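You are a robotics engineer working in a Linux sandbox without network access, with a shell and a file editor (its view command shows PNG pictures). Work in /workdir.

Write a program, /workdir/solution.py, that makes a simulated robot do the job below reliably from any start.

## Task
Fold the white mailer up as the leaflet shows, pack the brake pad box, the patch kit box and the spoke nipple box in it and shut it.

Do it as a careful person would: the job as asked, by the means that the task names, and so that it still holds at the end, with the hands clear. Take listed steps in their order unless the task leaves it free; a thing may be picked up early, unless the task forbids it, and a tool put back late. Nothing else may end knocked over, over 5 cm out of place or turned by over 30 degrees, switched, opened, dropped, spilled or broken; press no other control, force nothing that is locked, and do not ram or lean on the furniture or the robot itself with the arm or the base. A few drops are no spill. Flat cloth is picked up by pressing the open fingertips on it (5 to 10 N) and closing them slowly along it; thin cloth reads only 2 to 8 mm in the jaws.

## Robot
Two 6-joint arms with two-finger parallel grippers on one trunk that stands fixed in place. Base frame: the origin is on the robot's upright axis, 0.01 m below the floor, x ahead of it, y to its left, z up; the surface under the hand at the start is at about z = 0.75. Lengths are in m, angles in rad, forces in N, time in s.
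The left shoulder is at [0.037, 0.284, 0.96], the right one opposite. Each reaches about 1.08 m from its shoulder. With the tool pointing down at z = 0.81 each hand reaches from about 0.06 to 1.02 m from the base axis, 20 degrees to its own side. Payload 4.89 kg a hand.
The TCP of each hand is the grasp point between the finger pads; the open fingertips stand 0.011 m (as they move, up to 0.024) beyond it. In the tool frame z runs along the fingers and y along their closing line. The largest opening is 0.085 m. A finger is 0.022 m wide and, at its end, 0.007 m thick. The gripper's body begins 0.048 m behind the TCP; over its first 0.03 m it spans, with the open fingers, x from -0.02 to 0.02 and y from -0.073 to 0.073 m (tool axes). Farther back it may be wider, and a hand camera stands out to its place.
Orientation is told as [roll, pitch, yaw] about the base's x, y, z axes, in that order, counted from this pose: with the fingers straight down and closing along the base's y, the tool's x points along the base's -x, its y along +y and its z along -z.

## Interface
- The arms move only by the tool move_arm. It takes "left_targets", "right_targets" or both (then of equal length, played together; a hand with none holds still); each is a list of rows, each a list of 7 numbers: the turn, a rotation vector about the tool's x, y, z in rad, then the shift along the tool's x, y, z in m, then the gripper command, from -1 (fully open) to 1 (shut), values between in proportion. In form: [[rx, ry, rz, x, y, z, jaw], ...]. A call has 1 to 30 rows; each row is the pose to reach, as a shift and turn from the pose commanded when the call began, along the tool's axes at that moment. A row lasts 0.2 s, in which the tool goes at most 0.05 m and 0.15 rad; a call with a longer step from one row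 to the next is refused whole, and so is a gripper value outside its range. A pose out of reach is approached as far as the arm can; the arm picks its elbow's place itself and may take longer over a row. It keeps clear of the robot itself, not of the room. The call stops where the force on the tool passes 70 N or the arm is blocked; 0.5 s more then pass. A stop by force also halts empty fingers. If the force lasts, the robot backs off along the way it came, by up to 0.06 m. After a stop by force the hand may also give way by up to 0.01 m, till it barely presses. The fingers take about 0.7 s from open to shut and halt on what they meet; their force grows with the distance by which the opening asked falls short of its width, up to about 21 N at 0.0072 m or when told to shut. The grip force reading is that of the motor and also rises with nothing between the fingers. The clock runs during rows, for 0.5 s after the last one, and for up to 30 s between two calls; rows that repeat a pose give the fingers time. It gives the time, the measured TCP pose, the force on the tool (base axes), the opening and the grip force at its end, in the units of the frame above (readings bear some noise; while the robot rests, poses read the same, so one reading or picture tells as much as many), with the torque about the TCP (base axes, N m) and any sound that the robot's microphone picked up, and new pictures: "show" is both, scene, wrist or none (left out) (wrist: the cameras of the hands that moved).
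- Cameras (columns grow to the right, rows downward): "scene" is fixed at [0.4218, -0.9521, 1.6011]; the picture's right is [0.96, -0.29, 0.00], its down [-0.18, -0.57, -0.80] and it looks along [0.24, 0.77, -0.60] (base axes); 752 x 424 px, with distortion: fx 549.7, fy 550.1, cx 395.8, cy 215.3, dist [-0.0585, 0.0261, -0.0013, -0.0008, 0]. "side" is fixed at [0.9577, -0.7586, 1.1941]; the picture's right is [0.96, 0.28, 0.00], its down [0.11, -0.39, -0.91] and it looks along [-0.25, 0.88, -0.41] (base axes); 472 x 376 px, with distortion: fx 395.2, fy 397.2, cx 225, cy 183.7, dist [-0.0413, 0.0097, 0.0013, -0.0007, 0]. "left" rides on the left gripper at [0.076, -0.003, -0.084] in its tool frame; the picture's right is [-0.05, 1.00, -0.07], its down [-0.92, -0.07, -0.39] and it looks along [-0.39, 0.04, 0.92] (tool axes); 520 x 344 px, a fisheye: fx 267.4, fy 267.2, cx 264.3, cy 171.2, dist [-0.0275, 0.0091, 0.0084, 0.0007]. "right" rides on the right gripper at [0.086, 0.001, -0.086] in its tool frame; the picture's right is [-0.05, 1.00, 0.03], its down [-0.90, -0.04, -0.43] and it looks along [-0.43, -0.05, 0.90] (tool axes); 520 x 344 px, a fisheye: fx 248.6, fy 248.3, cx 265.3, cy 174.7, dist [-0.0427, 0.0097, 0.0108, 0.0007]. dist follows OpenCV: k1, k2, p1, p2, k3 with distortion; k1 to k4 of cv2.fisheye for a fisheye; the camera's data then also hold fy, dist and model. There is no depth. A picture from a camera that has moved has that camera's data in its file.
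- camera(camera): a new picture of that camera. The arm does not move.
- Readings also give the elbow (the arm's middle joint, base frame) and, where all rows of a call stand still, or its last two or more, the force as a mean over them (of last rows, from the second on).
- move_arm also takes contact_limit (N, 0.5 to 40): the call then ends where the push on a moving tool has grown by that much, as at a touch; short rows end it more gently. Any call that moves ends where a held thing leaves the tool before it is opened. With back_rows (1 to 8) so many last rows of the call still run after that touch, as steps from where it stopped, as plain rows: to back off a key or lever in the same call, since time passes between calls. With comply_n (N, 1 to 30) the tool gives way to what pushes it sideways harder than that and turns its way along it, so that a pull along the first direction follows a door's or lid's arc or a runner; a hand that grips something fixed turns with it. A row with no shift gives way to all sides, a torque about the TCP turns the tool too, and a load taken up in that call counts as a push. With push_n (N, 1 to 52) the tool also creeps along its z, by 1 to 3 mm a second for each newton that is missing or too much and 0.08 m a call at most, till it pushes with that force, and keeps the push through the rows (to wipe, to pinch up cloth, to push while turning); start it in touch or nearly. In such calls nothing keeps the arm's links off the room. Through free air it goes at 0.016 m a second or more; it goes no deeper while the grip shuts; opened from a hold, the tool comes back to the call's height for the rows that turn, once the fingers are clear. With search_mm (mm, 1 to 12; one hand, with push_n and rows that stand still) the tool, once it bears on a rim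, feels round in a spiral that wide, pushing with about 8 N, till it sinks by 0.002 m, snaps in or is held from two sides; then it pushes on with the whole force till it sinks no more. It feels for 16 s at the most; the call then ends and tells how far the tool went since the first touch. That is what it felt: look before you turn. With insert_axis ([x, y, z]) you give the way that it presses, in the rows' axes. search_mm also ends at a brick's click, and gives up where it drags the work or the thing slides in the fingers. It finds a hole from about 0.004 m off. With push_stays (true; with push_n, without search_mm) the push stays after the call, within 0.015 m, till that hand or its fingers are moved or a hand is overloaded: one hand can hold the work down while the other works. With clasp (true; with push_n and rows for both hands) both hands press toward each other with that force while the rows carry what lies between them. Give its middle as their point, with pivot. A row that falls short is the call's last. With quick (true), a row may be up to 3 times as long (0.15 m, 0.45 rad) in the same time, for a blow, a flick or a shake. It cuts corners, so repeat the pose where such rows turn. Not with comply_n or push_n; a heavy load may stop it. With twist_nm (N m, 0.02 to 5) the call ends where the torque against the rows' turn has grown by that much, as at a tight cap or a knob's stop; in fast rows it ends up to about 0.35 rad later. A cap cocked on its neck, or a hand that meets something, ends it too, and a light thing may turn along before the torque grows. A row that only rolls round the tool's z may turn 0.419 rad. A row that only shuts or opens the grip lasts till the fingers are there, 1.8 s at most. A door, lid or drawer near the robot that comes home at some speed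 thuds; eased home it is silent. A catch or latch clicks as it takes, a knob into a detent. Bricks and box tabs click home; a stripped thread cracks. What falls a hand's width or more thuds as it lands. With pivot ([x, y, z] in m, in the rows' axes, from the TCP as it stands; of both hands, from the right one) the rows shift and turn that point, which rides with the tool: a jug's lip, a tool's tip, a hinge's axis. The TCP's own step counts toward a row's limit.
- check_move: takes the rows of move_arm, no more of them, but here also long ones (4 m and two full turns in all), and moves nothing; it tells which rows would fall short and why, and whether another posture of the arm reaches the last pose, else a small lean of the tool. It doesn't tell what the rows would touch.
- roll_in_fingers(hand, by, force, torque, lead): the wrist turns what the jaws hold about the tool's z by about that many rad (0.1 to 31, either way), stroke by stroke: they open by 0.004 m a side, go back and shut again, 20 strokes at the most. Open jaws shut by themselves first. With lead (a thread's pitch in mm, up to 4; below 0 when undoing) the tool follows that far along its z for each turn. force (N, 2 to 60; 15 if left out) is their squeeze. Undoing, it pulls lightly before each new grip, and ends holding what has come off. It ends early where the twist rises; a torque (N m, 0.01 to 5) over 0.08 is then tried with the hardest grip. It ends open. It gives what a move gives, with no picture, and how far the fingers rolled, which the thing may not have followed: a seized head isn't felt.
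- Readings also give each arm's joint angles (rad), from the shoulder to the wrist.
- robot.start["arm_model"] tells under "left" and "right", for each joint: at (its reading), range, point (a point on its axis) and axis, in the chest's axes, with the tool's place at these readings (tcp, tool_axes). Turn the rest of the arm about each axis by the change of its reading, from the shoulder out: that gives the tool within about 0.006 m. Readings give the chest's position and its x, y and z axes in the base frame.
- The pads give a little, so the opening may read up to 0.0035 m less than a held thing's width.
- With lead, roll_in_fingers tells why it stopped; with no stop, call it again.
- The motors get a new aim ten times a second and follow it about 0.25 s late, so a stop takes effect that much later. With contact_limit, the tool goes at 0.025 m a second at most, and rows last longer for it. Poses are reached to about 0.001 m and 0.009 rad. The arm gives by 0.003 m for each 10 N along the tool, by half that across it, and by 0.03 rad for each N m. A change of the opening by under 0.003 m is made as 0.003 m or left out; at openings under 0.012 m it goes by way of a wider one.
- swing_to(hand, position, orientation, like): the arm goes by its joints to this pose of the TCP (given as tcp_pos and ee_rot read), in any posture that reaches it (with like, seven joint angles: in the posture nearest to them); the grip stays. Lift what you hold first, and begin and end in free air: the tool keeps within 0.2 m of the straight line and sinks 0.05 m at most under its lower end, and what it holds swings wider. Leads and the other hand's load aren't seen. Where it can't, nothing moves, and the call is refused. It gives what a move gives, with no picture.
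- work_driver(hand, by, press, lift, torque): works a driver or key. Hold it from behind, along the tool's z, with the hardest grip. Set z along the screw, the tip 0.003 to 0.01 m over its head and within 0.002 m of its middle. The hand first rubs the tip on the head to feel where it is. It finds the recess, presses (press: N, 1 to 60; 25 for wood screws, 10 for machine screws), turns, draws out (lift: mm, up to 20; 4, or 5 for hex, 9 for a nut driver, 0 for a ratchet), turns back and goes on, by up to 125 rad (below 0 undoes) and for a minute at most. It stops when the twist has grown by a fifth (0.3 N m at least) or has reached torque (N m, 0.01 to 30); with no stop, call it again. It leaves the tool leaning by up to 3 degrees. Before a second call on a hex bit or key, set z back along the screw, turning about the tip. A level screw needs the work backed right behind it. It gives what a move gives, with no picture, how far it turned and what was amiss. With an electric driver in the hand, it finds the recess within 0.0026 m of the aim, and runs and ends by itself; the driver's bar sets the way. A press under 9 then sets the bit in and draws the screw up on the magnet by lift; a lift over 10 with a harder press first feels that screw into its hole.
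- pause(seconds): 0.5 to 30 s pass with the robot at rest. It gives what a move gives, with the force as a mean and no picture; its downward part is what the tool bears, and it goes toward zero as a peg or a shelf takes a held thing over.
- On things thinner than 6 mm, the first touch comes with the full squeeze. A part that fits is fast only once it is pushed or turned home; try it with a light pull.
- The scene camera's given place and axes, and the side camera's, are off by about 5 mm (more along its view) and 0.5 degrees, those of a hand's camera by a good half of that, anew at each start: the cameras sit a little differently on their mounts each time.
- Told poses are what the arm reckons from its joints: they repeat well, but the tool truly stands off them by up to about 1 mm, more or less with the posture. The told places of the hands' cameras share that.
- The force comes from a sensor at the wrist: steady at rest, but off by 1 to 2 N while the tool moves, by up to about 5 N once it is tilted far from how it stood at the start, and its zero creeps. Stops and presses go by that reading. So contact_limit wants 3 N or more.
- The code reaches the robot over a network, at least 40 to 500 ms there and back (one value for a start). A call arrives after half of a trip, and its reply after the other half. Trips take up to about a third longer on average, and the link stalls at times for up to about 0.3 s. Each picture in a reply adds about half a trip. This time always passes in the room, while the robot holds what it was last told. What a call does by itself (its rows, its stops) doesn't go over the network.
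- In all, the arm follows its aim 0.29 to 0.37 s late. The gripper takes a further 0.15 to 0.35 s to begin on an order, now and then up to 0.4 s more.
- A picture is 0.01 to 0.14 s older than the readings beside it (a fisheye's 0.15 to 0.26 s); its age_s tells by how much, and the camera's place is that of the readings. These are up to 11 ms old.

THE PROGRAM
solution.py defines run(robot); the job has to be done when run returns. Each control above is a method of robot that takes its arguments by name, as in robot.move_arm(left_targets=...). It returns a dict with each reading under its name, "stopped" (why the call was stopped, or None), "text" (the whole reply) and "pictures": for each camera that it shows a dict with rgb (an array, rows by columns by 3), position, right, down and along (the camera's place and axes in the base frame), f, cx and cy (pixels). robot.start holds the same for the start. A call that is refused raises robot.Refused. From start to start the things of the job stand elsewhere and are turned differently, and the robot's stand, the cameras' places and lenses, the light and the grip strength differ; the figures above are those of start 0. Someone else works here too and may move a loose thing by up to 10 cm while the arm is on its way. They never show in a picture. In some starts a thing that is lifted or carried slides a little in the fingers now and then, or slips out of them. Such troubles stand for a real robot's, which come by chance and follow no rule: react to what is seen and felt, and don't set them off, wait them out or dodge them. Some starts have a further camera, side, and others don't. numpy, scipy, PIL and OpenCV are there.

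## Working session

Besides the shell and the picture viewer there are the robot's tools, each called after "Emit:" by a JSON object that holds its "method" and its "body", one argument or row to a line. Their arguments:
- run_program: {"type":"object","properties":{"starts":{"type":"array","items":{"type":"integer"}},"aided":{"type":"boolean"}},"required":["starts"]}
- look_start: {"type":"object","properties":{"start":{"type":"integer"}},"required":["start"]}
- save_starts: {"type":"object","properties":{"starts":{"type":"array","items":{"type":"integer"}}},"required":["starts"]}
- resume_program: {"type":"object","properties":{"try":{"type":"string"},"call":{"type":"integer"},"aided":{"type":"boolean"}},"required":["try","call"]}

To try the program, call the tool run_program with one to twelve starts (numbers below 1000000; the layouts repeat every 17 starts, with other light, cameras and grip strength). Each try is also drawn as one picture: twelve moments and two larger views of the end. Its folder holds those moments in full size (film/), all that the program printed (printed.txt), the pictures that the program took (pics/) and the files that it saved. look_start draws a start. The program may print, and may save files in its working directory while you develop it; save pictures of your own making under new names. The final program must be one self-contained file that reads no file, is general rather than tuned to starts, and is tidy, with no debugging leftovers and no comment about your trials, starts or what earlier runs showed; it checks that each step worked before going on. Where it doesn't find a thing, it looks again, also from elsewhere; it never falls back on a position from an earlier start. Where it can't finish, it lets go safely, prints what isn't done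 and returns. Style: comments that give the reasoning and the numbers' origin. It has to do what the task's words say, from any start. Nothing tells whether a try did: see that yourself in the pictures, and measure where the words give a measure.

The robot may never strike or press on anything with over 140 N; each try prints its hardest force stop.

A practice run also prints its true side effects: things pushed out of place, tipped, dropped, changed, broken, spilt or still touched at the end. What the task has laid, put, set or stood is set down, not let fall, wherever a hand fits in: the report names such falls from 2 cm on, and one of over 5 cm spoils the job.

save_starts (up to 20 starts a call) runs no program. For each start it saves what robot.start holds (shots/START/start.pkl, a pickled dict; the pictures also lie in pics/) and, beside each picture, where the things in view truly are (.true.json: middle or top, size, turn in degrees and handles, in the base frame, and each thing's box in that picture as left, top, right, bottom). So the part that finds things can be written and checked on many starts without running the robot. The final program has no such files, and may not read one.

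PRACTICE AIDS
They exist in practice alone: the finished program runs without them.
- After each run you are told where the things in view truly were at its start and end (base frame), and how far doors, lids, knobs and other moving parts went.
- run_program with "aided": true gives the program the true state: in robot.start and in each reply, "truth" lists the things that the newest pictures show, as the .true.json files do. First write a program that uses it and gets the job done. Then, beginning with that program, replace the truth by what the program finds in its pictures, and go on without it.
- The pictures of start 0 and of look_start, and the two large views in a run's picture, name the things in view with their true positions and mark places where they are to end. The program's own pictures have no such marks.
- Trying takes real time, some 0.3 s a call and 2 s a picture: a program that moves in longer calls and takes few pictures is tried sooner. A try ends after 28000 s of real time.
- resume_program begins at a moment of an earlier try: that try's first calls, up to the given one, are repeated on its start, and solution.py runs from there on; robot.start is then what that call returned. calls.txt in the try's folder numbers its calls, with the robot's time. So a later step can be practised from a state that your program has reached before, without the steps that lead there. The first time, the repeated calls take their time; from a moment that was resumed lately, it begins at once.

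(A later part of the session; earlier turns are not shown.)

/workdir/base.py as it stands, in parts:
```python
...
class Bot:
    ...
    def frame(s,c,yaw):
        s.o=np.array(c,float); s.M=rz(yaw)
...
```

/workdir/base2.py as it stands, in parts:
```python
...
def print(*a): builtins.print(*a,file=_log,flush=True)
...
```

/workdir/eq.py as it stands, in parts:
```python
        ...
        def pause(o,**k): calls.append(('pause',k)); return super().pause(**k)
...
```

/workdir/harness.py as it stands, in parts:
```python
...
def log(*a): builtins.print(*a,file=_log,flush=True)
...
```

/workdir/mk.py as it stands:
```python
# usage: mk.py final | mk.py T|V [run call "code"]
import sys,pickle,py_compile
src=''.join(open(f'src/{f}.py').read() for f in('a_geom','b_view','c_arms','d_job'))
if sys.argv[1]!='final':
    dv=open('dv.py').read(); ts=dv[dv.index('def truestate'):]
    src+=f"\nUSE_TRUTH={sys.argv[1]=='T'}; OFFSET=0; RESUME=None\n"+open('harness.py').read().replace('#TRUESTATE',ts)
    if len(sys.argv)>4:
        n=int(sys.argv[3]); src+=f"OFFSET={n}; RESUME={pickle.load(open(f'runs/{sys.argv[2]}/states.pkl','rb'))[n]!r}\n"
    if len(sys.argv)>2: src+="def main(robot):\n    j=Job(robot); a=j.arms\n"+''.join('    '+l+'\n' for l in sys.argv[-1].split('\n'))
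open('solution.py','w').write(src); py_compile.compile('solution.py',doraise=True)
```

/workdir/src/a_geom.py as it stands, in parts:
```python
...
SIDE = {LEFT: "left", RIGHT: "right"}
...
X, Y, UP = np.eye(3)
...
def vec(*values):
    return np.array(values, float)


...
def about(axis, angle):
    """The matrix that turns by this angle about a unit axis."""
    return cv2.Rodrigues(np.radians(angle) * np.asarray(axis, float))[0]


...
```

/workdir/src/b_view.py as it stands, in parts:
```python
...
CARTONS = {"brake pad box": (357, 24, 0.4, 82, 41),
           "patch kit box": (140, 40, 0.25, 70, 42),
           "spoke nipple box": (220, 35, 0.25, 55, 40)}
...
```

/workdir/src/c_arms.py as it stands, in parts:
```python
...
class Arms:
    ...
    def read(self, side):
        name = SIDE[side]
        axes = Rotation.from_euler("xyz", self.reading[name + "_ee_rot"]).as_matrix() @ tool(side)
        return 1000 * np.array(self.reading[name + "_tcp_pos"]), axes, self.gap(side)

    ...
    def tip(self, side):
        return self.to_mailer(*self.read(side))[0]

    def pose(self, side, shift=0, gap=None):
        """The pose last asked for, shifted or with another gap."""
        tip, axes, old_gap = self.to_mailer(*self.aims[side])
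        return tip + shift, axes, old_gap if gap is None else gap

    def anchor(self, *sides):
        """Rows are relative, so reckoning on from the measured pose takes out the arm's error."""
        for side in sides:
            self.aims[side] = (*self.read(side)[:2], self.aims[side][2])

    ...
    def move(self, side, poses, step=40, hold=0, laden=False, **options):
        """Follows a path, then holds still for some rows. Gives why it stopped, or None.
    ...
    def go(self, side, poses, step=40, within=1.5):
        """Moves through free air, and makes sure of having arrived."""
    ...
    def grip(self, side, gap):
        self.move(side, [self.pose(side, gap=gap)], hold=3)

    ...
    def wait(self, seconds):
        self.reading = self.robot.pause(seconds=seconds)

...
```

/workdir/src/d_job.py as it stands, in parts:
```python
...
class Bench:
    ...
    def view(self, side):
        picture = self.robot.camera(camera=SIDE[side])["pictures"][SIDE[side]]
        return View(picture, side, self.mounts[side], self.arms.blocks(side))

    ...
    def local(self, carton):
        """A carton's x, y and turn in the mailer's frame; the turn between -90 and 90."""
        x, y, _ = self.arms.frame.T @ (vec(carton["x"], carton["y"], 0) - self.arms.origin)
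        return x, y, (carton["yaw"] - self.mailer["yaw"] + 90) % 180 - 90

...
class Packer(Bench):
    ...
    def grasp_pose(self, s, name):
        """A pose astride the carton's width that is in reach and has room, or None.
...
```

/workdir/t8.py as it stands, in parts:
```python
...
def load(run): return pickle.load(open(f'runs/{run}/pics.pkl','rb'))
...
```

Emit:
{"method": "run_program", "body": {
  "starts": [400941,202954,592219],
  "aided": true
}}

```text
start 400941: the program ran to its end; ended at 687 s after 278 calls; force stops 0; side effects: none; picture: runs/073_start400941/film.png
truly, at the start (base frame, m): white mailer middle [0.432, 0.057, 0.732], turned -105.0 degrees; brake pad box middle [0.389, 0.396, 0.739], turned -99.0 degrees; white mailer inside top [0.436, 0.056, 0.733], turned -105.0 degrees; patch kit box middle [0.492, -0.264, 0.738], turned -90.0 degrees; spoke nipple box middle [0.619, -0.265, 0.739], turned -56.0 degrees; white mailer left inner wall middle [0.483, 0.248, 0.732], turned to 0.0 degrees (shut 90.0, open 0.0); white mailer left wall top middle [0.474, 0.214, 0.732], turned to 0.0 degrees (shut 90.0, open 0.0); white mailer left back ear middle [0.546, 0.146, 0.732], turned to 0.0 degrees (shut 90.0, open 0.0); white mailer left outer wall middle [0.465, 0.179, 0.732], turned to -0.0 degrees (shut 90.0, open 0.0); white mailer left lid wing middle [0.63, 0.115, 0.732], turned to 0.0 degrees (shut 90.0, open 0.0); white mailer left front ear middle [0.377, 0.191, 0.732], turned to -0.0 degrees (shut 90.0, open 0.0); white mailer back wall middle [0.519, 0.034, 0.732], turned to -0.0 degrees (shut 90.0, open 0.0); white mailer right lid wing middle [0.576, -0.09, 0.732], turned to 0.0 degrees (shut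 90.0, open 0.0); mailer leaflet middle [0.867, 0.135, 0.863], turned -101.0 degrees; white mailer lid middle [0.603, 0.012, 0.732], turned to -0.0 degrees (shut 90.0, open 0.0); white mailer front wall middle [0.347, 0.08, 0.732], turned to 0.0 degrees (shut 90.0, open 0.0)
truly, at the end (base frame, m): white mailer middle [0.432, 0.057, 0.732], turned -105.0 degrees; brake pad box middle [0.388, 0.396, 0.739], turned -99.0 degrees; white mailer inside top [0.436, 0.056, 0.733], turned -105.0 degrees; patch kit box middle [0.491, -0.264, 0.738], turned -90.0 degrees; spoke nipple box middle [0.619, -0.264, 0.739], turned -56.0 degrees; white mailer right lid wing middle [0.576, -0.09, 0.732], turned to 0.0 degrees (shut 90.0, open 0.0); white mailer left inner wall middle [0.483, 0.248, 0.732], turned to 0.0 degrees (shut 90.0, open 0.0); white mailer left wall top middle [0.474, 0.214, 0.732], turned to 0.0 degrees (shut 90.0, open 0.0); white mailer left front ear middle [0.377, 0.191, 0.732], turned to -0.0 degrees (shut 90.0, open 0.0); orange t-shirt middle [0.749, -0.453, 0.76], its own corners (two of the hem, then the upper outer ends) [[0.669, -0.443, 0.732], [0.742, -0.483, 0.735], [0.748, -0.54, 0.731], [0.682, -0.373, 0.731]], the middle of its top edge [0.849, -0.465, 0.739], 18% lying open; white mailer right back ear middle [0.488, -0.076, 0.732], turned to 0.0 degrees (shut 90.0, open 0.0); white mailer left outer wall middle [0.465, 0.179, 0.732], turned to -0.0 degrees (shut 90.0, open 0.0); white mailer tuck flap middle [0.684, -0.009, 0.732], turned to -0.0 degrees (shut 90.0, open 0.0); white mailer right inner wall middle [0.382, -0.133, 0.732], turned to 0.0 degrees (shut 90.0, open 0.0); white mailer lid middle [0.603, 0.012, 0.732], turned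 to -0.0 degrees (shut 90.0, open 0.0); white mailer right wall top middle [0.391, -0.099, 0.732], turned to 0.0 degrees (shut 90.0, open 0.0)
truly, parts that move: white mailer left inner wall turns from 90 (shut) to 0 (open) degrees: 0 at the start, 0 to 0 on the way, 0 at the end; white mailer left wall top turns from 90 (shut) to 0 (open) degrees: 0 at the start, 0 to 0 on the way, 0 at the end; white mailer left back ear turns from 90 (shut) to 0 (open) degrees: 0 at the start, 0 to 0 on the way, 0 at the end; white mailer left outer wall turns from 90 (shut) to 0 (open) degrees: -0 at the start, -0 to -0 on the way, -0 at the end; white mailer left lid wing turns from 90 (shut) to 0 (open) degrees: 0 at the start, 0 to 0 on the way, 0 at the end; white mailer left front ear turns from 90 (shut) to 0 (open) degrees: -0 at the start, -0 to -0 on the way, -0 at the end; white mailer back wall turns from 90 (shut) to 0 (open) degrees: -0 at the start, -0 to -0 on the way, -0 at the end; white mailer right lid wing turns from 90 (shut) to 0 (open) degrees: 0 at the start, 0 to 0 on the way, 0 at the end

start 202954: the program ran to its end; ended at 561 s after 272 calls; force stops 0; side effects: none; picture: runs/073_start202954/film.png
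truly, at the start (base frame, m): white mailer middle [0.704, 0.06, 0.744], turned -99.0 degrees; brake pad box middle [0.871, 0.329, 0.751], turned -3.0 degrees; white mailer inside top [0.708, 0.059, 0.745], turned -99.0 degrees; patch kit box middle [0.562, -0.2, 0.75], turned -128.0 degrees; spoke nipple box middle [0.661, -0.278, 0.751], turned -135.0 degrees; white mailer left front ear middle [0.634, 0.187, 0.744], turned to -0.0 degrees (shut 90.0, open 0.0); white mailer left inner wall middle [0.733, 0.255, 0.744], turned to 0.0 degrees (shut 90.0, open 0.0); white mailer left wall top middle [0.728, 0.22, 0.744], turned to 0.0 degrees (shut 90.0, open 0.0); white mailer left outer wall middle [0.723, 0.185, 0.744], turned to -0.0 degrees (shut 90.0, open 0.0); white mailer right inner wall middle [0.675, -0.135, 0.744], turned to 0.0 degrees (shut 90.0, open 0.0); white mailer front wall middle [0.616, 0.073, 0.744], turned to 0.0 degrees (shut 90.0, open 0.0); white mailer right wall top middle [0.68, -0.1, 0.744], turned to 0.0 degrees (shut 90.0, open 0.0); white mailer left back ear middle [0.808, 0.161, 0.744], turned to 0.0 degrees (shut 90.0, open 0.0); white mailer right front ear middle [0.6, -0.041, 0.744], turned to -0.0 degrees (shut 90.0, open 0.0); white mailer right outer wall middle [0.685, -0.065, 0.744], turned to -0.0 degrees (shut 90.0, open 0.0); white mailer right back ear middle [0.774, -0.067, 0.744], turned to 0.0 degrees (shut 90.0, open 0.0)
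truly, at the end (base frame, m): white mailer middle [0.704, 0.06, 0.744], turned -99.0 degrees; brake pad box middle [0.871, 0.326, 0.751], turned -4.0 degrees; white mailer inside top [0.708, 0.059, 0.745], turned -99.0 degrees; patch kit box middle [0.559, -0.198, 0.75], turned -128.0 degrees; spoke nipple box middle [0.66, -0.276, 0.751], turned -135.0 degrees; white mailer right inner wall middle [0.675, -0.135, 0.744], turned to 0.0 degrees (shut 90.0, open 0.0); white mailer left inner wall middle [0.733, 0.255, 0.744], turned to 0.0 degrees (shut 90.0, open 0.0); white mailer left wall top middle [0.728, 0.22, 0.744], turned to 0.0 degrees (shut 90.0, open 0.0); white mailer left back ear middle [0.808, 0.161, 0.744], turned to 0.0 degrees (shut 90.0, open 0.0); white mailer right wall top middle [0.68, -0.1, 0.744], turned to 0.0 degrees (shut 90.0, open 0.0); white mailer left lid wing middle [0.894, 0.139, 0.744], turned to 0.0 degrees (shut 90.0, open 0.0); white mailer left outer wall middle [0.723, 0.185, 0.744], turned to -0.0 degrees (shut 90.0, open 0.0); white mailer right outer wall middle [0.685, -0.065, 0.744], turned to -0.0 degrees (shut 90.0, open 0.0); white mailer right back ear middle [0.774, -0.067, 0.744], turned to 0.0 degrees (shut 90.0, open 0.0); white mailer right front ear middle [0.6, -0.041, 0.744], turned to -0.0 degrees (shut 90.0, open 0.0); orange t-shirt middle [0.615, -0.547, 0.773], its own corners (two of the hem, then the upper outer ends) [[0.561, -0.488, 0.744], [0.59, -0.565, 0.747], [0.558, -0.612, 0.744], [0.617, -0.442, 0.744]], the middle of its top edge [0.684, -0.621, 0.751], 18% lying open
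truly, parts that move: white mailer left front ear turns from 90 (shut) to 0 (open) degrees: -0 at the start, -0 to -0 on the way, -0 at the end; white mailer left inner wall turns from 90 (shut) to 0 (open) degrees: 0 at the start, 0 to 0 on the way, 0 at the end; white mailer left wall top turns from 90 (shut) to 0 (open) degrees: 0 at the start, 0 to 0 on the way, 0 at the end; white mailer left outer wall turns from 90 (shut) to 0 (open) degrees: -0 at the start, -0 to -0 on the way, -0 at the end; white mailer right inner wall turns from 90 (shut) to 0 (open) degrees: 0 at the start, 0 to 0 on the way, 0 at the end; white mailer front wall turns from 90 (shut) to 0 (open) degrees: 0 at the start, 0 to 0 on the way, 0 at the end; white mailer right wall top turns from 90 (shut) to 0 (open) degrees: 0 at the start, 0 to 0 on the way, 0 at the end; white mailer left back ear turns from 90 (shut) to 0 (open) degrees: 0 at the start, 0 to 0 on the way, 0 at the end

start 592219: the program ran to its end; ended at 621 s after 268 calls; force stops 0; side effects: none; picture: runs/073_start592219/film.png
truly, at the start (base frame, m): white mailer middle [0.395, -0.101, 0.744], turned -58.0 degrees; brake pad box middle [0.42, 0.211, 0.75], turned -86.0 degrees; white mailer inside top [0.398, -0.099, 0.745], turned -58.0 degrees; patch kit box middle [0.381, -0.386, 0.751], turned -85.0 degrees; spoke nipple box middle [0.473, -0.386, 0.75], turned -131.0 degrees; white mailer tuck flap middle [0.615, 0.037, 0.744], turned to -0.0 degrees (shut 90.0, open 0.0); white mailer lid middle [0.544, -0.008, 0.744], turned to -0.0 degrees (shut 90.0, open 0.0); white mailer right lid wing middle [0.601, -0.098, 0.744], turned to 0.0 degrees (shut 90.0, open 0.0);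 white mailer left lid wing middle [0.488, 0.082, 0.744], turned to 0.0 degrees (shut 90.0, open 0.0); white mailer back wall middle [0.47, -0.054, 0.744], turned to -0.0 degrees (shut 90.0, open 0.0); white mailer right back ear middle [0.53, -0.152, 0.744], turned to 0.0 degrees (shut 90.0, open 0.0); white mailer left back ear middle [0.408, 0.043, 0.744], turned to 0.0 degrees (shut 90.0, open 0.0); mailer leaflet middle [0.826, -0.138, 0.875], turned -98.0 degrees; white mailer right outer wall middle [0.461, -0.208, 0.744], turned to -0.0 degrees (shut 90.0, open 0.0); orange t-shirt middle [0.565, -0.674, 0.772], its own corners (two of the hem, then the upper outer ends) [[0.49, -0.644, 0.744], [0.55, -0.701, 0.747], [0.543, -0.757, 0.743], [0.521, -0.579, 0.743]], the middle of its top edge [0.659, -0.71, 0.751], 18% lying open; white mailer left outer wall middle [0.328, 0.006, 0.744], turned to -0.0 degrees (shut 90.0, open 0.0)
truly, at the end (base frame, m): white mailer middle [0.395, -0.101, 0.744], turned -58.0 degrees; brake pad box middle [0.419, 0.211, 0.75], turned -87.0 degrees; white mailer inside top [0.398, -0.099, 0.745], turned -58.0 degrees; patch kit box middle [0.38, -0.386, 0.751], turned -85.0 degrees; spoke nipple box middle [0.471, -0.384, 0.75], turned -131.0 degrees; white mailer right inner wall middle [0.499, -0.268, 0.744], turned to 0.0 degrees (shut 90.0, open 0.0); white mailer right wall top middle [0.48, -0.238, 0.744], turned to 0.0 degrees (shut 90.0, open 0.0); white mailer left lid wing middle [0.488, 0.082, 0.744], turned to 0.0 degrees (shut 90.0, open 0.0); white mailer right front ear middle [0.381, -0.245, 0.744], turned to -0.0 degrees (shut 90.0, open 0.0); white mailer left back ear middle [0.408, 0.043, 0.744], turned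 to 0.0 degrees (shut 90.0, open 0.0); white mailer right outer wall middle [0.461, -0.208, 0.744], turned to -0.0 degrees (shut 90.0, open 0.0); white mailer left inner wall middle [0.29, 0.066, 0.744], turned to 0.0 degrees (shut 90.0, open 0.0); white mailer left wall top middle [0.309, 0.036, 0.744], turned to -0.0 degrees (shut 90.0, open 0.0); white mailer left outer wall middle [0.328, 0.006, 0.744], turned to -0.0 degrees (shut 90.0, open 0.0); white mailer right back ear middle [0.53, -0.152, 0.744], turned to 0.0 degrees (shut 90.0, open 0.0); white mailer lid middle [0.544, -0.008, 0.744], turned to -0.0 degrees (shut 90.0, open 0.0)
truly, parts that move: white mailer tuck flap turns from 90 (shut) to 0 (open) degrees: -0 at the start, -0 to -0 on the way, -0 at the end; white mailer lid turns from 90 (shut) to 0 (open) degrees: -0 at the start, -0 to -0 on the way, -0 at the end; white mailer right lid wing turns from 90 (shut) to 0 (open) degrees: 0 at the start, 0 to 0 on the way, 0 at the end; white mailer left lid wing turns from 90 (shut) to 0 (open) degrees: 0 at the start, 0 to 0 on the way, 0 at the end; white mailer back wall turns from 90 (shut) to 0 (open) degrees: -0 at the start, -0 to -0 on the way, -0 at the end; white mailer right back ear turns from 90 (shut) to 0 (open) degrees: 0 at the start, 0 to 0 on the way, 0 at the end; white mailer left back ear turns from 90 (shut) to 0 (open) degrees: 0 at the start, 0 to 0 on the way, 0 at the end; white mailer right outer wall turns from 90 (shut) to 0 (open) degrees: -0 at the start, -0 to -0 on the way, -0 at the end
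```

```bash
cd /workdir && cat > t23.py <<'EOF'
import pickle,sys,glob,itertools
for d in sorted(glob.glob(f'runs/{sys.argv[1]}*')):
    S,D=pickle.load(open(d+'/D.pkl','rb')); print(d,S)
    for (n,rep),rows in itertools.groupby(D,key=lambda r:r[:2]):
        rows=list(rows)[-11:]
        print(' ',n[0],f'd{rows[-1][2]:.2f}',' '.join(f"{r[3]:.1f},{r[4]:.1f}({r[6]:.1f})"+('X' if r[7] else '') for r in rows))
EOF
python3 t23.py 073
```

```text
runs/073_start202954 28.4
  b d1.00 0.0,0.0(-0.4) 0.0,0.1(-0.4) 0.1,0.0(-0.4) 0.9,1.1(-0.7) 0.2,0.5(-0.7) 0.2,0.3(-0.4) 0.0,0.0(-0.4) 0.1,0.1(-0.4) 0.0,0.1(-0.4) 0.0,0.0(-0.4) 0.0,0.2(-0.4)
  b d1.00 0.3,0.0(-0.4) 0.0,0.0(-0.4) 0.0,0.2(-0.4) 1.1,0.8(-0.7) 1.1,0.8(-0.7) 0.8,1.2(-0.4) 0.1,0.2(-0.4) 0.1,0.0(-0.4) 0.2,0.1(-0.4) 0.1,0.0(-0.4) 0.1,0.1(-0.4)
  b d1.00 0.1,0.1(-0.4) 0.0,0.0(-0.4) 0.1,0.1(-0.4) 0.9,1.2(-0.7) 0.7,0.7(-0.7) 0.2,0.1(-0.4) 0.7,0.4(-0.4) 0.5,0.2(-0.4) 0.0,0.1(-0.4) 0.1,0.0(-0.4) 0.2,0.0(-0.4)
  p d0.75 0.1,0.1(0.1) 0.0,0.2(0.1) 0.0,0.0(0.1) 0.9,1.1(-0.5) 1.1,0.7(-0.2) 0.9,0.6(-0.2) 0.5,0.1(-0.2) 0.1,0.0(-0.2) 1.2,1.4(-0.5) 1.0,1.0(-0.2) 0.8,0.6(-0.2)
  p d0.75 0.0,0.5(-0.2) 0.2,0.0(-0.2) 0.1,0.1(-0.2) 1.0,2.2(-0.5) 0.7,0.9(-0.2) 0.8,1.9(-0.2) 0.5,0.2(-0.2) 0.0,0.0(-0.2) 0.8,1.3(-0.5) 1.0,1.0(-0.2) 1.4,0.4(-0.2)
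  p d0.75 0.1,0.2(-0.2) 0.1,0.0(-0.2) 0.0,0.1(-0.2) 0.6,1.7(-0.5) 1.1,1.0(-0.2) 1.3,0.7(-0.2) 0.0,0.1(-0.2) 0.1,0.1(-0.2) 0.0,0.1(-0.2) 1.6,1.3(-0.5) 0.5,0.7(-0.2)
  s d0.25 0.1,0.1(0.6) 0.0,0.1(0.6) 0.1,0.0(0.6) 1.8,1.4(0.3) 1.0,1.3(0.3) 1.2,0.5(0.6) 0.6,0.4(0.6) 1.5,1.7(0.3) 1.0,0.6(0.3) 0.9,0.8(0.6) 1.4,1.4(-0.4)
  s d-0.25 0.1,0.1(0.9) 1.1,0.8(0.3) 0.8,0.9(0.6) 0.0,0.2(0.6) 0.1,0.1(0.6) 0.0,0.1(0.6) 0.0,0.0(0.6) 0.1,0.1(0.6) 0.1,0.2(0.6)
  s d0.25 0.2,0.1(0.6) 0.1,0.0(0.6) 0.0,0.1(0.6) 1.6,1.7(0.3) 1.0,1.0(0.3) 0.8,1.4(0.6) 1.7,2.1(-0.4) 0.9,0.7(0.3) 1.1,0.5(0.6) 1.8,1.8(-0.4) 1.0,1.5(0.3)
runs/073_start400941 16.4
  b d0.25 0.0,0.0(0.2) 0.0,0.0(0.2) 0.0,0.1(0.2) 0.9,0.7(-0.1) 0.6,0.4(-0.1) 0.3,0.5(-0.1) 0.1,0.1(-0.1) 0.0,0.0(-0.1) 0.0,0.0(-0.1) 0.1,0.1(-0.1) 0.1,0.0(-0.1)
  b d0.50 0.0,0.0(-0.1) 0.2,0.1(-0.1) 0.0,0.0(-0.1) 1.2,1.2(-0.1) 0.8,0.1(-0.1) 0.3,0.8(-0.1) 0.1,0.1(-0.1) 0.0,0.0(-0.1) 0.1,0.1(-0.1) 0.2,0.1(-0.1) 0.0,0.1(-0.1)
  b d0.75 0.1,0.0(-0.1) 0.1,0.0(-0.1) 0.0,0.0(-0.1) 1.2,1.4(-0.4) 1.3,0.3(-0.1) 1.1,1.5(-0.4) 1.0,1.1(-0.1) 1.0,0.5(-0.4) 0.9,0.3(-0.1) 0.7,1.0(-0.4) 0.8,0.8(-0.1)
  p d0.25 0.0,0.1(0.5) 0.1,0.0(0.5) 0.1,0.1(0.5) 0.4,0.7(-0.1) 0.2,0.3(-0.1) 0.1,0.0(-0.1) 0.1,0.2(-0.1) 0.1,0.0(-0.1) 0.0,0.1(-0.1) 0.2,0.0(-0.1) 0.0,0.1(-0.1)
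  p d1.25 0.0,0.1(-0.1) 0.0,0.1(-0.1) 0.1,0.0(-0.1) 0.7,0.7(-0.4) 0.6,0.9(-0.1) 1.6,1.4(-0.4) 1.0,0.0(-0.1) 1.1,0.7(-0.4) 0.1,1.1(-0.1) 0.8,1.4(-0.4) 0.6,0.5(-0.1)
  p d1.25 0.5,0.2(-0.1) 0.0,0.0(-0.1) 0.0,0.2(-0.1) 0.6,1.6(-0.4) 0.6,1.0(-0.1) 1.5,1.2(-0.4) 0.9,0.9(-0.1) 1.2,1.1(-0.4) 0.7,0.6(-0.1) 2.2,1.3(-0.4) 1.4,1.1(-0.1)
  s d0.25 0.1,0.0(0.6) 0.2,0.0(0.6) 0.1,0.1(0.6) 1.1,0.8(-0.1) 0.5,0.5(-0.1) 0.1,0.0(-0.1) 0.0,0.1(-0.1) 0.0,0.0(-0.1) 0.0,0.1(-0.1) 0.0,0.1(-0.1) 0.0,0.0(-0.1)
  s d0.75 0.0,0.1(0.2) 0.1,0.2(0.2) 0.0,0.0(0.2) 1.4,1.5(-0.1) 0.6,0.8(-0.1) 0.1,0.4(-0.1) 1.5,1.1(-0.1) 0.9,0.8(-0.1) 0.2,0.1(-0.1) 1.2,1.5(-0.1) 0.3,0.7(-0.1)
  s d0.75 0.2,0.3(0.2) 0.0,0.2(0.2) 0.2,0.1(0.2) 1.4,0.6(-0.1) 0.4,0.9(-0.1) 0.4,0.2(-0.1) 1.4,1.7(-0.1) 0.8,0.7(-0.1) 1.4,1.2(-0.1) 0.3,0.6(-0.1) 0.1,0.0(-0.1)
runs/073_start592219 61.3
  b d0.25 0.0,0.1(0.4) 0.1,0.0(0.4) 0.1,0.0(0.4) 1.9,2.1(0.0) 0.7,0.6(0.0) 0.9,0.6(0.0) 0.2,0.6(0.0) 0.2,0.1(0.0) 0.2,0.6(0.0) 0.3,0.0(0.0) 0.1,0.0(0.0)
  b d0.75 0.5,0.1(0.0) 0.3,0.2(0.0) 0.0,0.1(0.0) 3.8,3.6(0.0) 2.5,2.4(0.0) 0.7,1.0(0.0) 5.0,5.3(0.0) 2.7,1.9(0.0) 1.4,0.8(0.0) 4.4,4.1(0.0) 2.6,1.8(0.0)
  b d0.00 1.0,1.1(0.0) 0.1,0.3(0.0) 0.2,0.2(0.0) 0.0,0.0(0.0) 0.0,0.0(0.0) 0.1,0.1(0.0) 0.1,0.2(0.0) 0.1,0.0(0.0)
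  p d0.50 0.1,0.1(0.2) 0.0,0.1(0.2) 0.1,0.0(0.2) 2.6,1.8(-0.2) 0.9,0.9(-0.2) 0.8,0.5(-0.2) 0.0,0.3(-0.2) 0.1,0.4(-0.2) 0.2,0.1(-0.2) 0.0,0.0(-0.2) 0.1,0.1(-0.2)
  p d0.75 0.0,0.1(0.2) 0.1,0.1(0.2) 0.0,0.1(0.2) 3.8,3.5(-0.2) 1.5,1.6(-0.2) 0.8,0.9(-0.2) 0.8,0.7(-0.2) 0.3,0.5(-0.2) 0.4,0.1(-0.2) 0.3,0.3(-0.2) 0.1,0.2(-0.2)
  p d0.75 0.1,0.0(0.2) 0.0,0.0(0.2) 0.1,0.1(0.2) 3.4,2.5(-0.2) 2.1,1.7(-0.2) 1.2,0.7(-0.2) 1.0,0.6(-0.2) 1.0,0.3(-0.2) 0.0,0.1(-0.2) 3.1,2.9(-0.2) 1.8,1.7(-0.2)
  s d0.25 0.1,0.0(0.6) 0.1,0.0(0.6) 0.1,0.1(0.6) 1.5,2.1(-0.2) 1.6,1.0(0.2) 0.9,0.2(0.2) 0.0,0.2(0.2) 0.1,0.2(0.2) 0.0,0.0(0.2) 0.0,0.0(0.2) 0.1,0.0(0.2)
  s d0.50 0.1,0.0(0.2) 0.0,0.1(0.2) 0.0,0.0(0.2) 3.3,2.6(-0.2) 1.1,1.5(0.2) 1.0,0.6(0.2) 0.5,0.3(0.2) 0.3,0.1(0.2) 0.1,0.0(0.2) 0.0,0.1(0.2) 0.0,0.5(0.2)
  s d0.75 0.0,0.1(0.2) 0.1,0.3(0.2) 0.1,0.0(0.2) 4.2,3.6(-0.2) 1.7,1.5(-0.2) 1.6,0.4(0.2) 5.0,4.3(-0.2) 1.5,2.1(-0.2) 1.3,1.0(0.2) 4.7,4.6(-0.2) 1.8,2.2(-0.2)
```

```bash
cd /workdir && python3 - <<'EOF'
s=open('xd.txt').read()
s=s.replace("a.move(s,[a.pose(s,gap=g+4.5)]*3+[a.pose(s,gap=g)],hold=2)","a.move(s,[a.pose(s,gap=g+4.5)],hold=2); a.move(s,[a.pose(s,gap=g)],hold=3)")
s=s.replace("a.wait(1.5)","a.wait(.5)").replace("while g>w-3 and k<8:","while g>w-3 and k<3 and not a.heard:").replace("if k or f2>=.6: k+=1","if (k or f2>=1.5) and rep<2: k+=1").replace("g=last+.75; k=0","g=w+.75+rng.uniform(0,.25); k=0")
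open('xd.txt','w').write(s)
EOF
python3 mk.py V "$(cat xd.txt)"
```

```text
(no output)
```

Emit:
{"method": "run_program", "body": {
  "starts": [400941,592219],
  "aided": true
}}

```text
start 400941: the program ran to its end; ended at 707 s after 382 calls; force stops 0; side effects: pad box broken; patch box broken; nipple box broken; picture: runs/074_start400941/film.png
truly, at the start (base frame, m): white mailer middle [0.432, 0.057, 0.732], turned -105.0 degrees; brake pad box middle [0.389, 0.396, 0.739], turned -99.0 degrees; white mailer inside top [0.436, 0.056, 0.733], turned -105.0 degrees; patch kit box middle [0.492, -0.264, 0.738], turned -90.0 degrees; spoke nipple box middle [0.619, -0.265, 0.739], turned -56.0 degrees; white mailer left inner wall middle [0.483, 0.248, 0.732], turned to 0.0 degrees (shut 90.0, open 0.0); white mailer left wall top middle [0.474, 0.214, 0.732], turned to 0.0 degrees (shut 90.0, open 0.0); white mailer left back ear middle [0.546, 0.146, 0.732], turned to 0.0 degrees (shut 90.0, open 0.0); white mailer left outer wall middle [0.465, 0.179, 0.732], turned to -0.0 degrees (shut 90.0, open 0.0); white mailer left lid wing middle [0.63, 0.115, 0.732], turned to 0.0 degrees (shut 90.0, open 0.0); white mailer left front ear middle [0.377, 0.191, 0.732], turned to -0.0 degrees (shut 90.0, open 0.0); white mailer back wall middle [0.519, 0.034, 0.732], turned to -0.0 degrees (shut 90.0, open 0.0); white mailer right lid wing middle [0.576, -0.09, 0.732], turned to 0.0 degrees (shut 90.0, open 0.0); mailer leaflet middle [0.867, 0.135, 0.863], turned -101.0 degrees; white mailer lid middle [0.603, 0.012, 0.732], turned to -0.0 degrees (shut 90.0, open 0.0); white mailer front wall middle [0.347, 0.08, 0.732], turned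 to 0.0 degrees (shut 90.0, open 0.0)
truly, at the end (base frame, m): white mailer middle [0.432, 0.057, 0.732], turned -105.0 degrees; brake pad box middle [0.39, 0.396, 0.739], turned -99.0 degrees; white mailer inside top [0.436, 0.056, 0.733], turned -105.0 degrees; patch kit box middle [0.492, -0.263, 0.738], turned -90.0 degrees; spoke nipple box middle [0.62, -0.264, 0.739], turned -56.0 degrees; white mailer right lid wing middle [0.576, -0.09, 0.732], turned to 0.0 degrees (shut 90.0, open 0.0); white mailer left inner wall middle [0.483, 0.248, 0.732], turned to 0.0 degrees (shut 90.0, open 0.0); white mailer left wall top middle [0.474, 0.214, 0.732], turned to 0.0 degrees (shut 90.0, open 0.0); white mailer left front ear middle [0.377, 0.191, 0.732], turned to -0.0 degrees (shut 90.0, open 0.0); orange t-shirt middle [0.749, -0.453, 0.76], its own corners (two of the hem, then the upper outer ends) [[0.669, -0.443, 0.732], [0.742, -0.483, 0.735], [0.748, -0.54, 0.731], [0.682, -0.373, 0.731]], the middle of its top edge [0.849, -0.465, 0.739], 18% lying open; white mailer right back ear middle [0.488, -0.076, 0.732], turned to 0.0 degrees (shut 90.0, open 0.0); white mailer left outer wall middle [0.465, 0.179, 0.732], turned to -0.0 degrees (shut 90.0, open 0.0); white mailer tuck flap middle [0.684, -0.009, 0.732], turned to -0.0 degrees (shut 90.0, open 0.0); white mailer right inner wall middle [0.382, -0.133, 0.732], turned to 0.0 degrees (shut 90.0, open 0.0); white mailer lid middle [0.603, 0.012, 0.732], turned to -0.0 degrees (shut 90.0, open 0.0); white mailer right wall top middle [0.391, -0.099, 0.732], turned to 0.0 degrees (shut 90.0, open 0.0)
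truly, parts that move: white mailer left inner wall turns from 90 (shut) to 0 (open) degrees: 0 at the start, 0 to 0 on the way, 0 at the end; white mailer left wall top turns from 90 (shut) to 0 (open) degrees: 0 at the start, 0 to 0 on the way, 0 at the end; white mailer left back ear turns from 90 (shut) to 0 (open) degrees: 0 at the start, 0 to 0 on the way, 0 at the end; white mailer left outer wall turns from 90 (shut) to 0 (open) degrees: -0 at the start, -0 to -0 on the way, -0 at the end; white mailer left lid wing turns from 90 (shut) to 0 (open) degrees: 0 at the start, 0 to 0 on the way, 0 at the end; white mailer left front ear turns from 90 (shut) to 0 (open) degrees: -0 at the start, -0 to -0 on the way, -0 at the end; white mailer back wall turns from 90 (shut) to 0 (open) degrees: -0 at the start, -0 to -0 on the way, -0 at the end; white mailer right lid wing turns from 90 (shut) to 0 (open) degrees: 0 at the start, 0 to 0 on the way, 0 at the end

start 592219: the program ran to its end; ended at 617 s after 361 calls; force stops 0; side effects: none; picture: runs/074_start592219/film.png
truly, at the start (base frame, m): white mailer middle [0.395, -0.101, 0.744], turned -58.0 degrees; brake pad box middle [0.42, 0.211, 0.75], turned -86.0 degrees; white mailer inside top [0.398, -0.099, 0.745], turned -58.0 degrees; patch kit box middle [0.381, -0.386, 0.751], turned -85.0 degrees; spoke nipple box middle [0.473, -0.386, 0.75], turned -131.0 degrees; white mailer tuck flap middle [0.615, 0.037, 0.744], turned to -0.0 degrees (shut 90.0, open 0.0); white mailer lid middle [0.544, -0.008, 0.744], turned to -0.0 degrees (shut 90.0, open 0.0); white mailer right lid wing middle [0.601, -0.098, 0.744], turned to 0.0 degrees (shut 90.0, open 0.0);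 white mailer left lid wing middle [0.488, 0.082, 0.744], turned to 0.0 degrees (shut 90.0, open 0.0); white mailer back wall middle [0.47, -0.054, 0.744], turned to -0.0 degrees (shut 90.0, open 0.0); white mailer right back ear middle [0.53, -0.152, 0.744], turned to 0.0 degrees (shut 90.0, open 0.0); white mailer left back ear middle [0.408, 0.043, 0.744], turned to 0.0 degrees (shut 90.0, open 0.0); mailer leaflet middle [0.826, -0.138, 0.875], turned -98.0 degrees; white mailer right outer wall middle [0.461, -0.208, 0.744], turned to -0.0 degrees (shut 90.0, open 0.0); orange t-shirt middle [0.565, -0.674, 0.772], its own corners (two of the hem, then the upper outer ends) [[0.49, -0.644, 0.744], [0.55, -0.701, 0.747], [0.543, -0.757, 0.743], [0.521, -0.579, 0.743]], the middle of its top edge [0.659, -0.71, 0.751], 18% lying open; white mailer left outer wall middle [0.328, 0.006, 0.744], turned to -0.0 degrees (shut 90.0, open 0.0)
truly, at the end (base frame, m): white mailer middle [0.395, -0.101, 0.744], turned -58.0 degrees; brake pad box middle [0.42, 0.211, 0.75], turned -86.0 degrees; white mailer inside top [0.398, -0.099, 0.745], turned -58.0 degrees; patch kit box middle [0.381, -0.388, 0.751], turned -84.0 degrees; spoke nipple box middle [0.471, -0.384, 0.75], turned -132.0 degrees; white mailer right inner wall middle [0.499, -0.268, 0.744], turned to 0.0 degrees (shut 90.0, open 0.0); white mailer right wall top middle [0.48, -0.238, 0.744], turned to 0.0 degrees (shut 90.0, open 0.0); white mailer left lid wing middle [0.488, 0.082, 0.744], turned to 0.0 degrees (shut 90.0, open 0.0); white mailer right front ear middle [0.381, -0.245, 0.744], turned to -0.0 degrees (shut 90.0, open 0.0); white mailer left back ear middle [0.408, 0.043, 0.744], turned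 to 0.0 degrees (shut 90.0, open 0.0); white mailer right outer wall middle [0.461, -0.208, 0.744], turned to -0.0 degrees (shut 90.0, open 0.0); white mailer left inner wall middle [0.29, 0.066, 0.744], turned to 0.0 degrees (shut 90.0, open 0.0); white mailer left wall top middle [0.309, 0.036, 0.744], turned to -0.0 degrees (shut 90.0, open 0.0); white mailer left outer wall middle [0.328, 0.006, 0.744], turned to -0.0 degrees (shut 90.0, open 0.0); white mailer right back ear middle [0.53, -0.152, 0.744], turned to 0.0 degrees (shut 90.0, open 0.0); white mailer lid middle [0.544, -0.008, 0.744], turned to -0.0 degrees (shut 90.0, open 0.0)
truly, parts that move: white mailer tuck flap turns from 90 (shut) to 0 (open) degrees: -0 at the start, -0 to -0 on the way, -0 at the end; white mailer lid turns from 90 (shut) to 0 (open) degrees: -0 at the start, -0 to -0 on the way, -0 at the end; white mailer right lid wing turns from 90 (shut) to 0 (open) degrees: 0 at the start, 0 to 0 on the way, 0 at the end; white mailer left lid wing turns from 90 (shut) to 0 (open) degrees: 0 at the start, 0 to 0 on the way, 0 at the end; white mailer back wall turns from 90 (shut) to 0 (open) degrees: -0 at the start, -0 to -0 on the way, -0 at the end; white mailer right back ear turns from 90 (shut) to 0 (open) degrees: 0 at the start, 0 to 0 on the way, 0 at the end; white mailer left back ear turns from 90 (shut) to 0 (open) degrees: 0 at the start, 0 to 0 on the way, 0 at the end; white mailer right outer wall turns from 90 (shut) to 0 (open) degrees: -0 at the start, -0 to -0 on the way, -0 at the end
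```

```bash
cd /workdir && python3 t23.py 074
```

```text
runs/074_start400941 16.4
  b d0.73 0.0,0.0(0.2) 0.0,0.1(0.2) 0.1,0.0(0.2) 0.1,0.0(0.2) 0.8,0.4(-0.1) 0.6,0.4(-0.1) 1.2,1.5(-0.4) 0.5,0.7(-0.1) 0.9,0.5(-0.1)
  b d0.74 0.1,0.2(1.2) 0.0,0.1(1.2) 0.1,0.1(-0.1) 0.1,0.0(-0.1) 0.2,0.1(-0.1) 0.1,0.1(-0.1) 1.0,1.5(-0.4) 0.4,0.8(-0.1) 1.5,1.1(-0.4)
  b d1.21 0.1,0.0(0.9) 0.1,0.0(0.9) 0.0,0.1(0.9) 0.1,0.0(0.9) 0.9,0.4(-0.1) 0.0,0.2(-0.1) 1.2,0.9(-0.4) 0.7,0.7(-0.1) 0.1,0.1(-0.7)X
  p d1.84 0.0,0.1(0.5) 0.1,0.1(0.5) 0.6,0.7(-0.1) 0.1,0.0(-0.1) 0.0,0.0(-0.1) 1.0,0.5(-0.4) 0.4,0.6(-0.4) 0.5,1.1(-1.1) 1.5,1.6(-1.1) 2.0,2.1(-1.1) 1.2,2.1(-1.1)
  p d1.70 0.0,0.1(0.9) 0.0,0.2(-0.1) 0.0,0.1(-0.1) 0.1,0.1(-0.1) 0.1,0.0(-0.1) 0.8,0.8(-0.4) 1.0,0.4(-0.1) 1.6,0.9(-0.4) 1.3,2.1(-1.1) 1.7,2.0(-1.1) 0.1,0.1(-1.1)X
  p d2.81 0.1,0.0(-0.1) 0.0,0.1(-0.1) 0.2,0.1(-0.1) 0.0,0.1(-1.1) 0.0,0.0(-1.1) 0.1,0.1(-1.1) 0.1,0.1(-2.1) 0.0,0.0(-2.1) 0.0,0.0(-2.1) 0.0,0.0(-2.1) 0.0,0.0(-3.1)
  s d0.83 0.1,0.1(0.9) 0.1,0.1(0.9) 0.0,0.0(0.9) 0.2,0.7(-0.1) 0.0,0.0(-0.1) 0.0,0.0(-0.1) 0.0,0.0(-0.1) 1.3,1.9(-0.1) 0.3,0.6(-0.1) 1.3,1.1(-0.1)
  s d1.53 0.1,0.1(0.6) 0.1,0.1(0.6) 0.0,0.1(0.6) 0.6,0.7(-0.1) 0.5,0.3(-0.1) 1.4,1.4(-0.1) 0.8,0.5(-0.1) 1.4,0.9(-0.1) 1.7,1.8(-0.8) 1.8,1.7(-0.8) 1.9,2.0(-0.8)
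  s d2.65 0.3,0.1(0.2) 1.1,0.9(-0.1) 1.6,0.1(-0.1) 1.1,0.9(-0.1) 1.8,2.0(-0.8) 2.8,1.6(-0.8) 1.5,2.1(-0.8) 1.5,1.0(-1.1) 1.7,1.3(-1.1) 1.8,1.6(-1.4) 0.2,0.0(-3.4)X
runs/074_start592219 61.0
  b d0.23 0.0,0.0(0.4) 0.1,0.0(0.4) 0.0,0.1(0.4) 0.1,0.1(0.4) 2.3,2.3(0.0) 1.4,1.3(0.0) 0.0,0.3(0.0)
  b d0.74 0.1,0.2(0.8) 0.1,0.1(0.8) 0.8,0.2(0.0) 0.2,0.2(0.0) 0.0,0.1(0.0) 0.1,0.1(0.0) 4.3,4.6(0.0) 1.7,2.2(0.0) 1.0,0.7(0.0)
  b d2.96 0.3,0.3(0.0) 3.8,4.3(0.0) 1.7,1.4(0.0) 5.4,4.5(0.0) 7.0,7.0(-0.4) 7.8,7.4(-0.4) 0.0,0.0(-2.0) 0.2,0.0(-2.0) 0.0,0.0(-2.0) 0.7,0.7(-2.8) 0.3,0.2(-2.8)
  p d0.34 0.1,0.0(1.4) 0.0,0.1(0.2) 0.0,0.1(0.2) 0.1,0.1(0.2) 0.1,0.0(0.2) 1.9,2.1(-0.2) 1.6,0.8(-0.2) 0.8,1.1(-0.2)
  p d0.95 0.0,0.1(1.0) 0.0,0.2(1.0) 0.1,0.1(1.0) 0.3,0.2(-0.2) 0.2,0.1(-0.2) 0.5,0.4(-0.2) 0.0,0.1(-0.2) 3.5,3.9(-0.2) 2.4,1.9(-0.2) 1.0,1.5(-0.2)
  p d2.81 0.4,0.1(-0.2) 0.5,0.5(-0.2) 3.8,4.3(-0.2) 1.8,2.2(-0.2) 4.9,4.5(-0.6) 6.5,6.8(-0.6) 7.3,7.6(-0.6) 8.3,7.8(-0.6) 4.1,4.9(-1.8) 2.2,1.6(-1.8) 5.2,4.9(-1.8)
  s d0.58 0.1,0.1(1.0) 0.0,0.1(1.0) 0.1,0.0(1.0) 0.9,0.9(0.2) 0.2,0.9(0.2) 0.0,0.0(0.2) 3.8,4.0(-0.2) 2.2,1.9(-0.2) 1.4,1.2(0.2)
  s d0.78 0.1,0.0(1.0) 0.1,0.1(1.0) 0.0,0.1(1.0) 0.5,1.0(0.2) 0.3,0.2(0.2) 0.5,0.1(0.2) 0.1,0.1(0.2) 3.9,4.2(-0.2) 2.4,1.5(-0.2) 1.1,1.4(0.2)
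  s d2.90 0.4,0.2(0.2) 3.7,4.5(-0.2) 2.2,2.0(-0.2) 4.8,5.2(-0.2) 6.9,6.2(-0.2) 7.3,7.5(-0.2) 8.2,7.9(-0.2) 8.3,8.1(-0.6) 8.0,7.8(-0.6) 0.0,0.0(-2.2) 0.0,0.1(-2.2)
```

```bash
cd /workdir
cat x0.txt > xe.txt && cat >> xe.txt <<'EOF'
rng=np.random.default_rng(2)
a.grip(1,0); a.grip(1,0); S=a.reading['left_grip_force']; a.grip(1,85); log('PROBE strength',S)
for n,s in zip(CARTONS,(1,-1,-1)):
    p=j.grasp_pose(s,n)
    if p is None: continue
    w=j.cartons[n]['width']; a.go(s,[(p[0]+90*UP,*p[1:])]); j.view(s); a.go(s,[(p[0]+28*UP,*p[1:])]); a.wait(3)
    def place():
        t=T[n]; j.cartons[n].update(x=t['centre'][0]*1000,y=t['centre'][1]*1000,yaw=t['yaw']); x,y,turn=j.local(j.cartons[n]); return vec(x,y,0),turn
    def close(g,k=2):
        a.move(s,[a.pose(s,gap=g+4.5)]*3+[a.pose(s,gap=g)],hold=2); f=[a.reading[SIDE[s]+'_grip_force']]
        for _ in range(k): a.wait(.5); f.append(a.reading[SIDE[s]+'_grip_force'])
        return np.mean(f)
    rel=lambda: a.frame.T@(np.array(T[n]['centre'])*1000-a.origin)-a.tip(s)
    def carry():
        p0=a.pose(s); r0=rel(); a.move(s,[a.pose(s,12*UP)],hold=1,laden=True)
        if (rel()-r0)[2]>-5:
            q=a.pose(s); a.move(s,[a.pose(s,50*UP),q,a.pose(s,25*Y*s),q,(q[0]+9*UP,q[1]@about(X,20),q[2]),(q[0]+9*UP,q[1]@about(X,20),q[2]),q],step=25,hold=15,laden=True)
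        r=f"[{(rel()-r0)[2]:.1f} t{T[n]['tilt']:.0f}]"; a.move(s,[(p0[0]+1.5*UP,*p0[1:])] if (rel()-r0)[2]>-2 else [a.pose(s,gap=p0[2]+5)]*3+[(*p0[:2],p0[2]+5)],step=5); a.move(s,[a.pose(s,gap=p0[2]+5)]*3+[(*p0[:2],p0[2]+5)]); return r
    _,t0=place(); p=j.grasp_pose(s,n)
    if p is None: a.go(s,[a.pose(s,90*UP)]); continue
    a.go(s,[(p[0]+28*UP,*p[1:])]); P=p[0]+1.5*p[1][:,0]*(1,1,0)
    a.heard=''; a.move(s,[(P+20*UP,p[1],w+10),(P,p[1],w+10)],hold=1,step=10); a.anchor(s); g=w+.5; o=[]; hits=0
    while hits<9 and g>w-2.5 and not a.heard:
        f=close(g)
        if f<S/32: g-=.125; continue
        hits+=1; o.append(f"| d{w-g:.2f} {f:.1f}")
        for k in range(5):
            f=close(g+.5*(hits>1),2*(hits==2))
            if hits==2 and k<4: o.append(f"{f:.1f}"+carry())
    log('PROBE',n[0],' '.join(o),a.heard)
    a.grip(s,w+8); a.go(s,[a.pose(s,70*UP)])
EOF
python3 mk.py V "$(cat xe.txt)"
```

```text
(no output)
```

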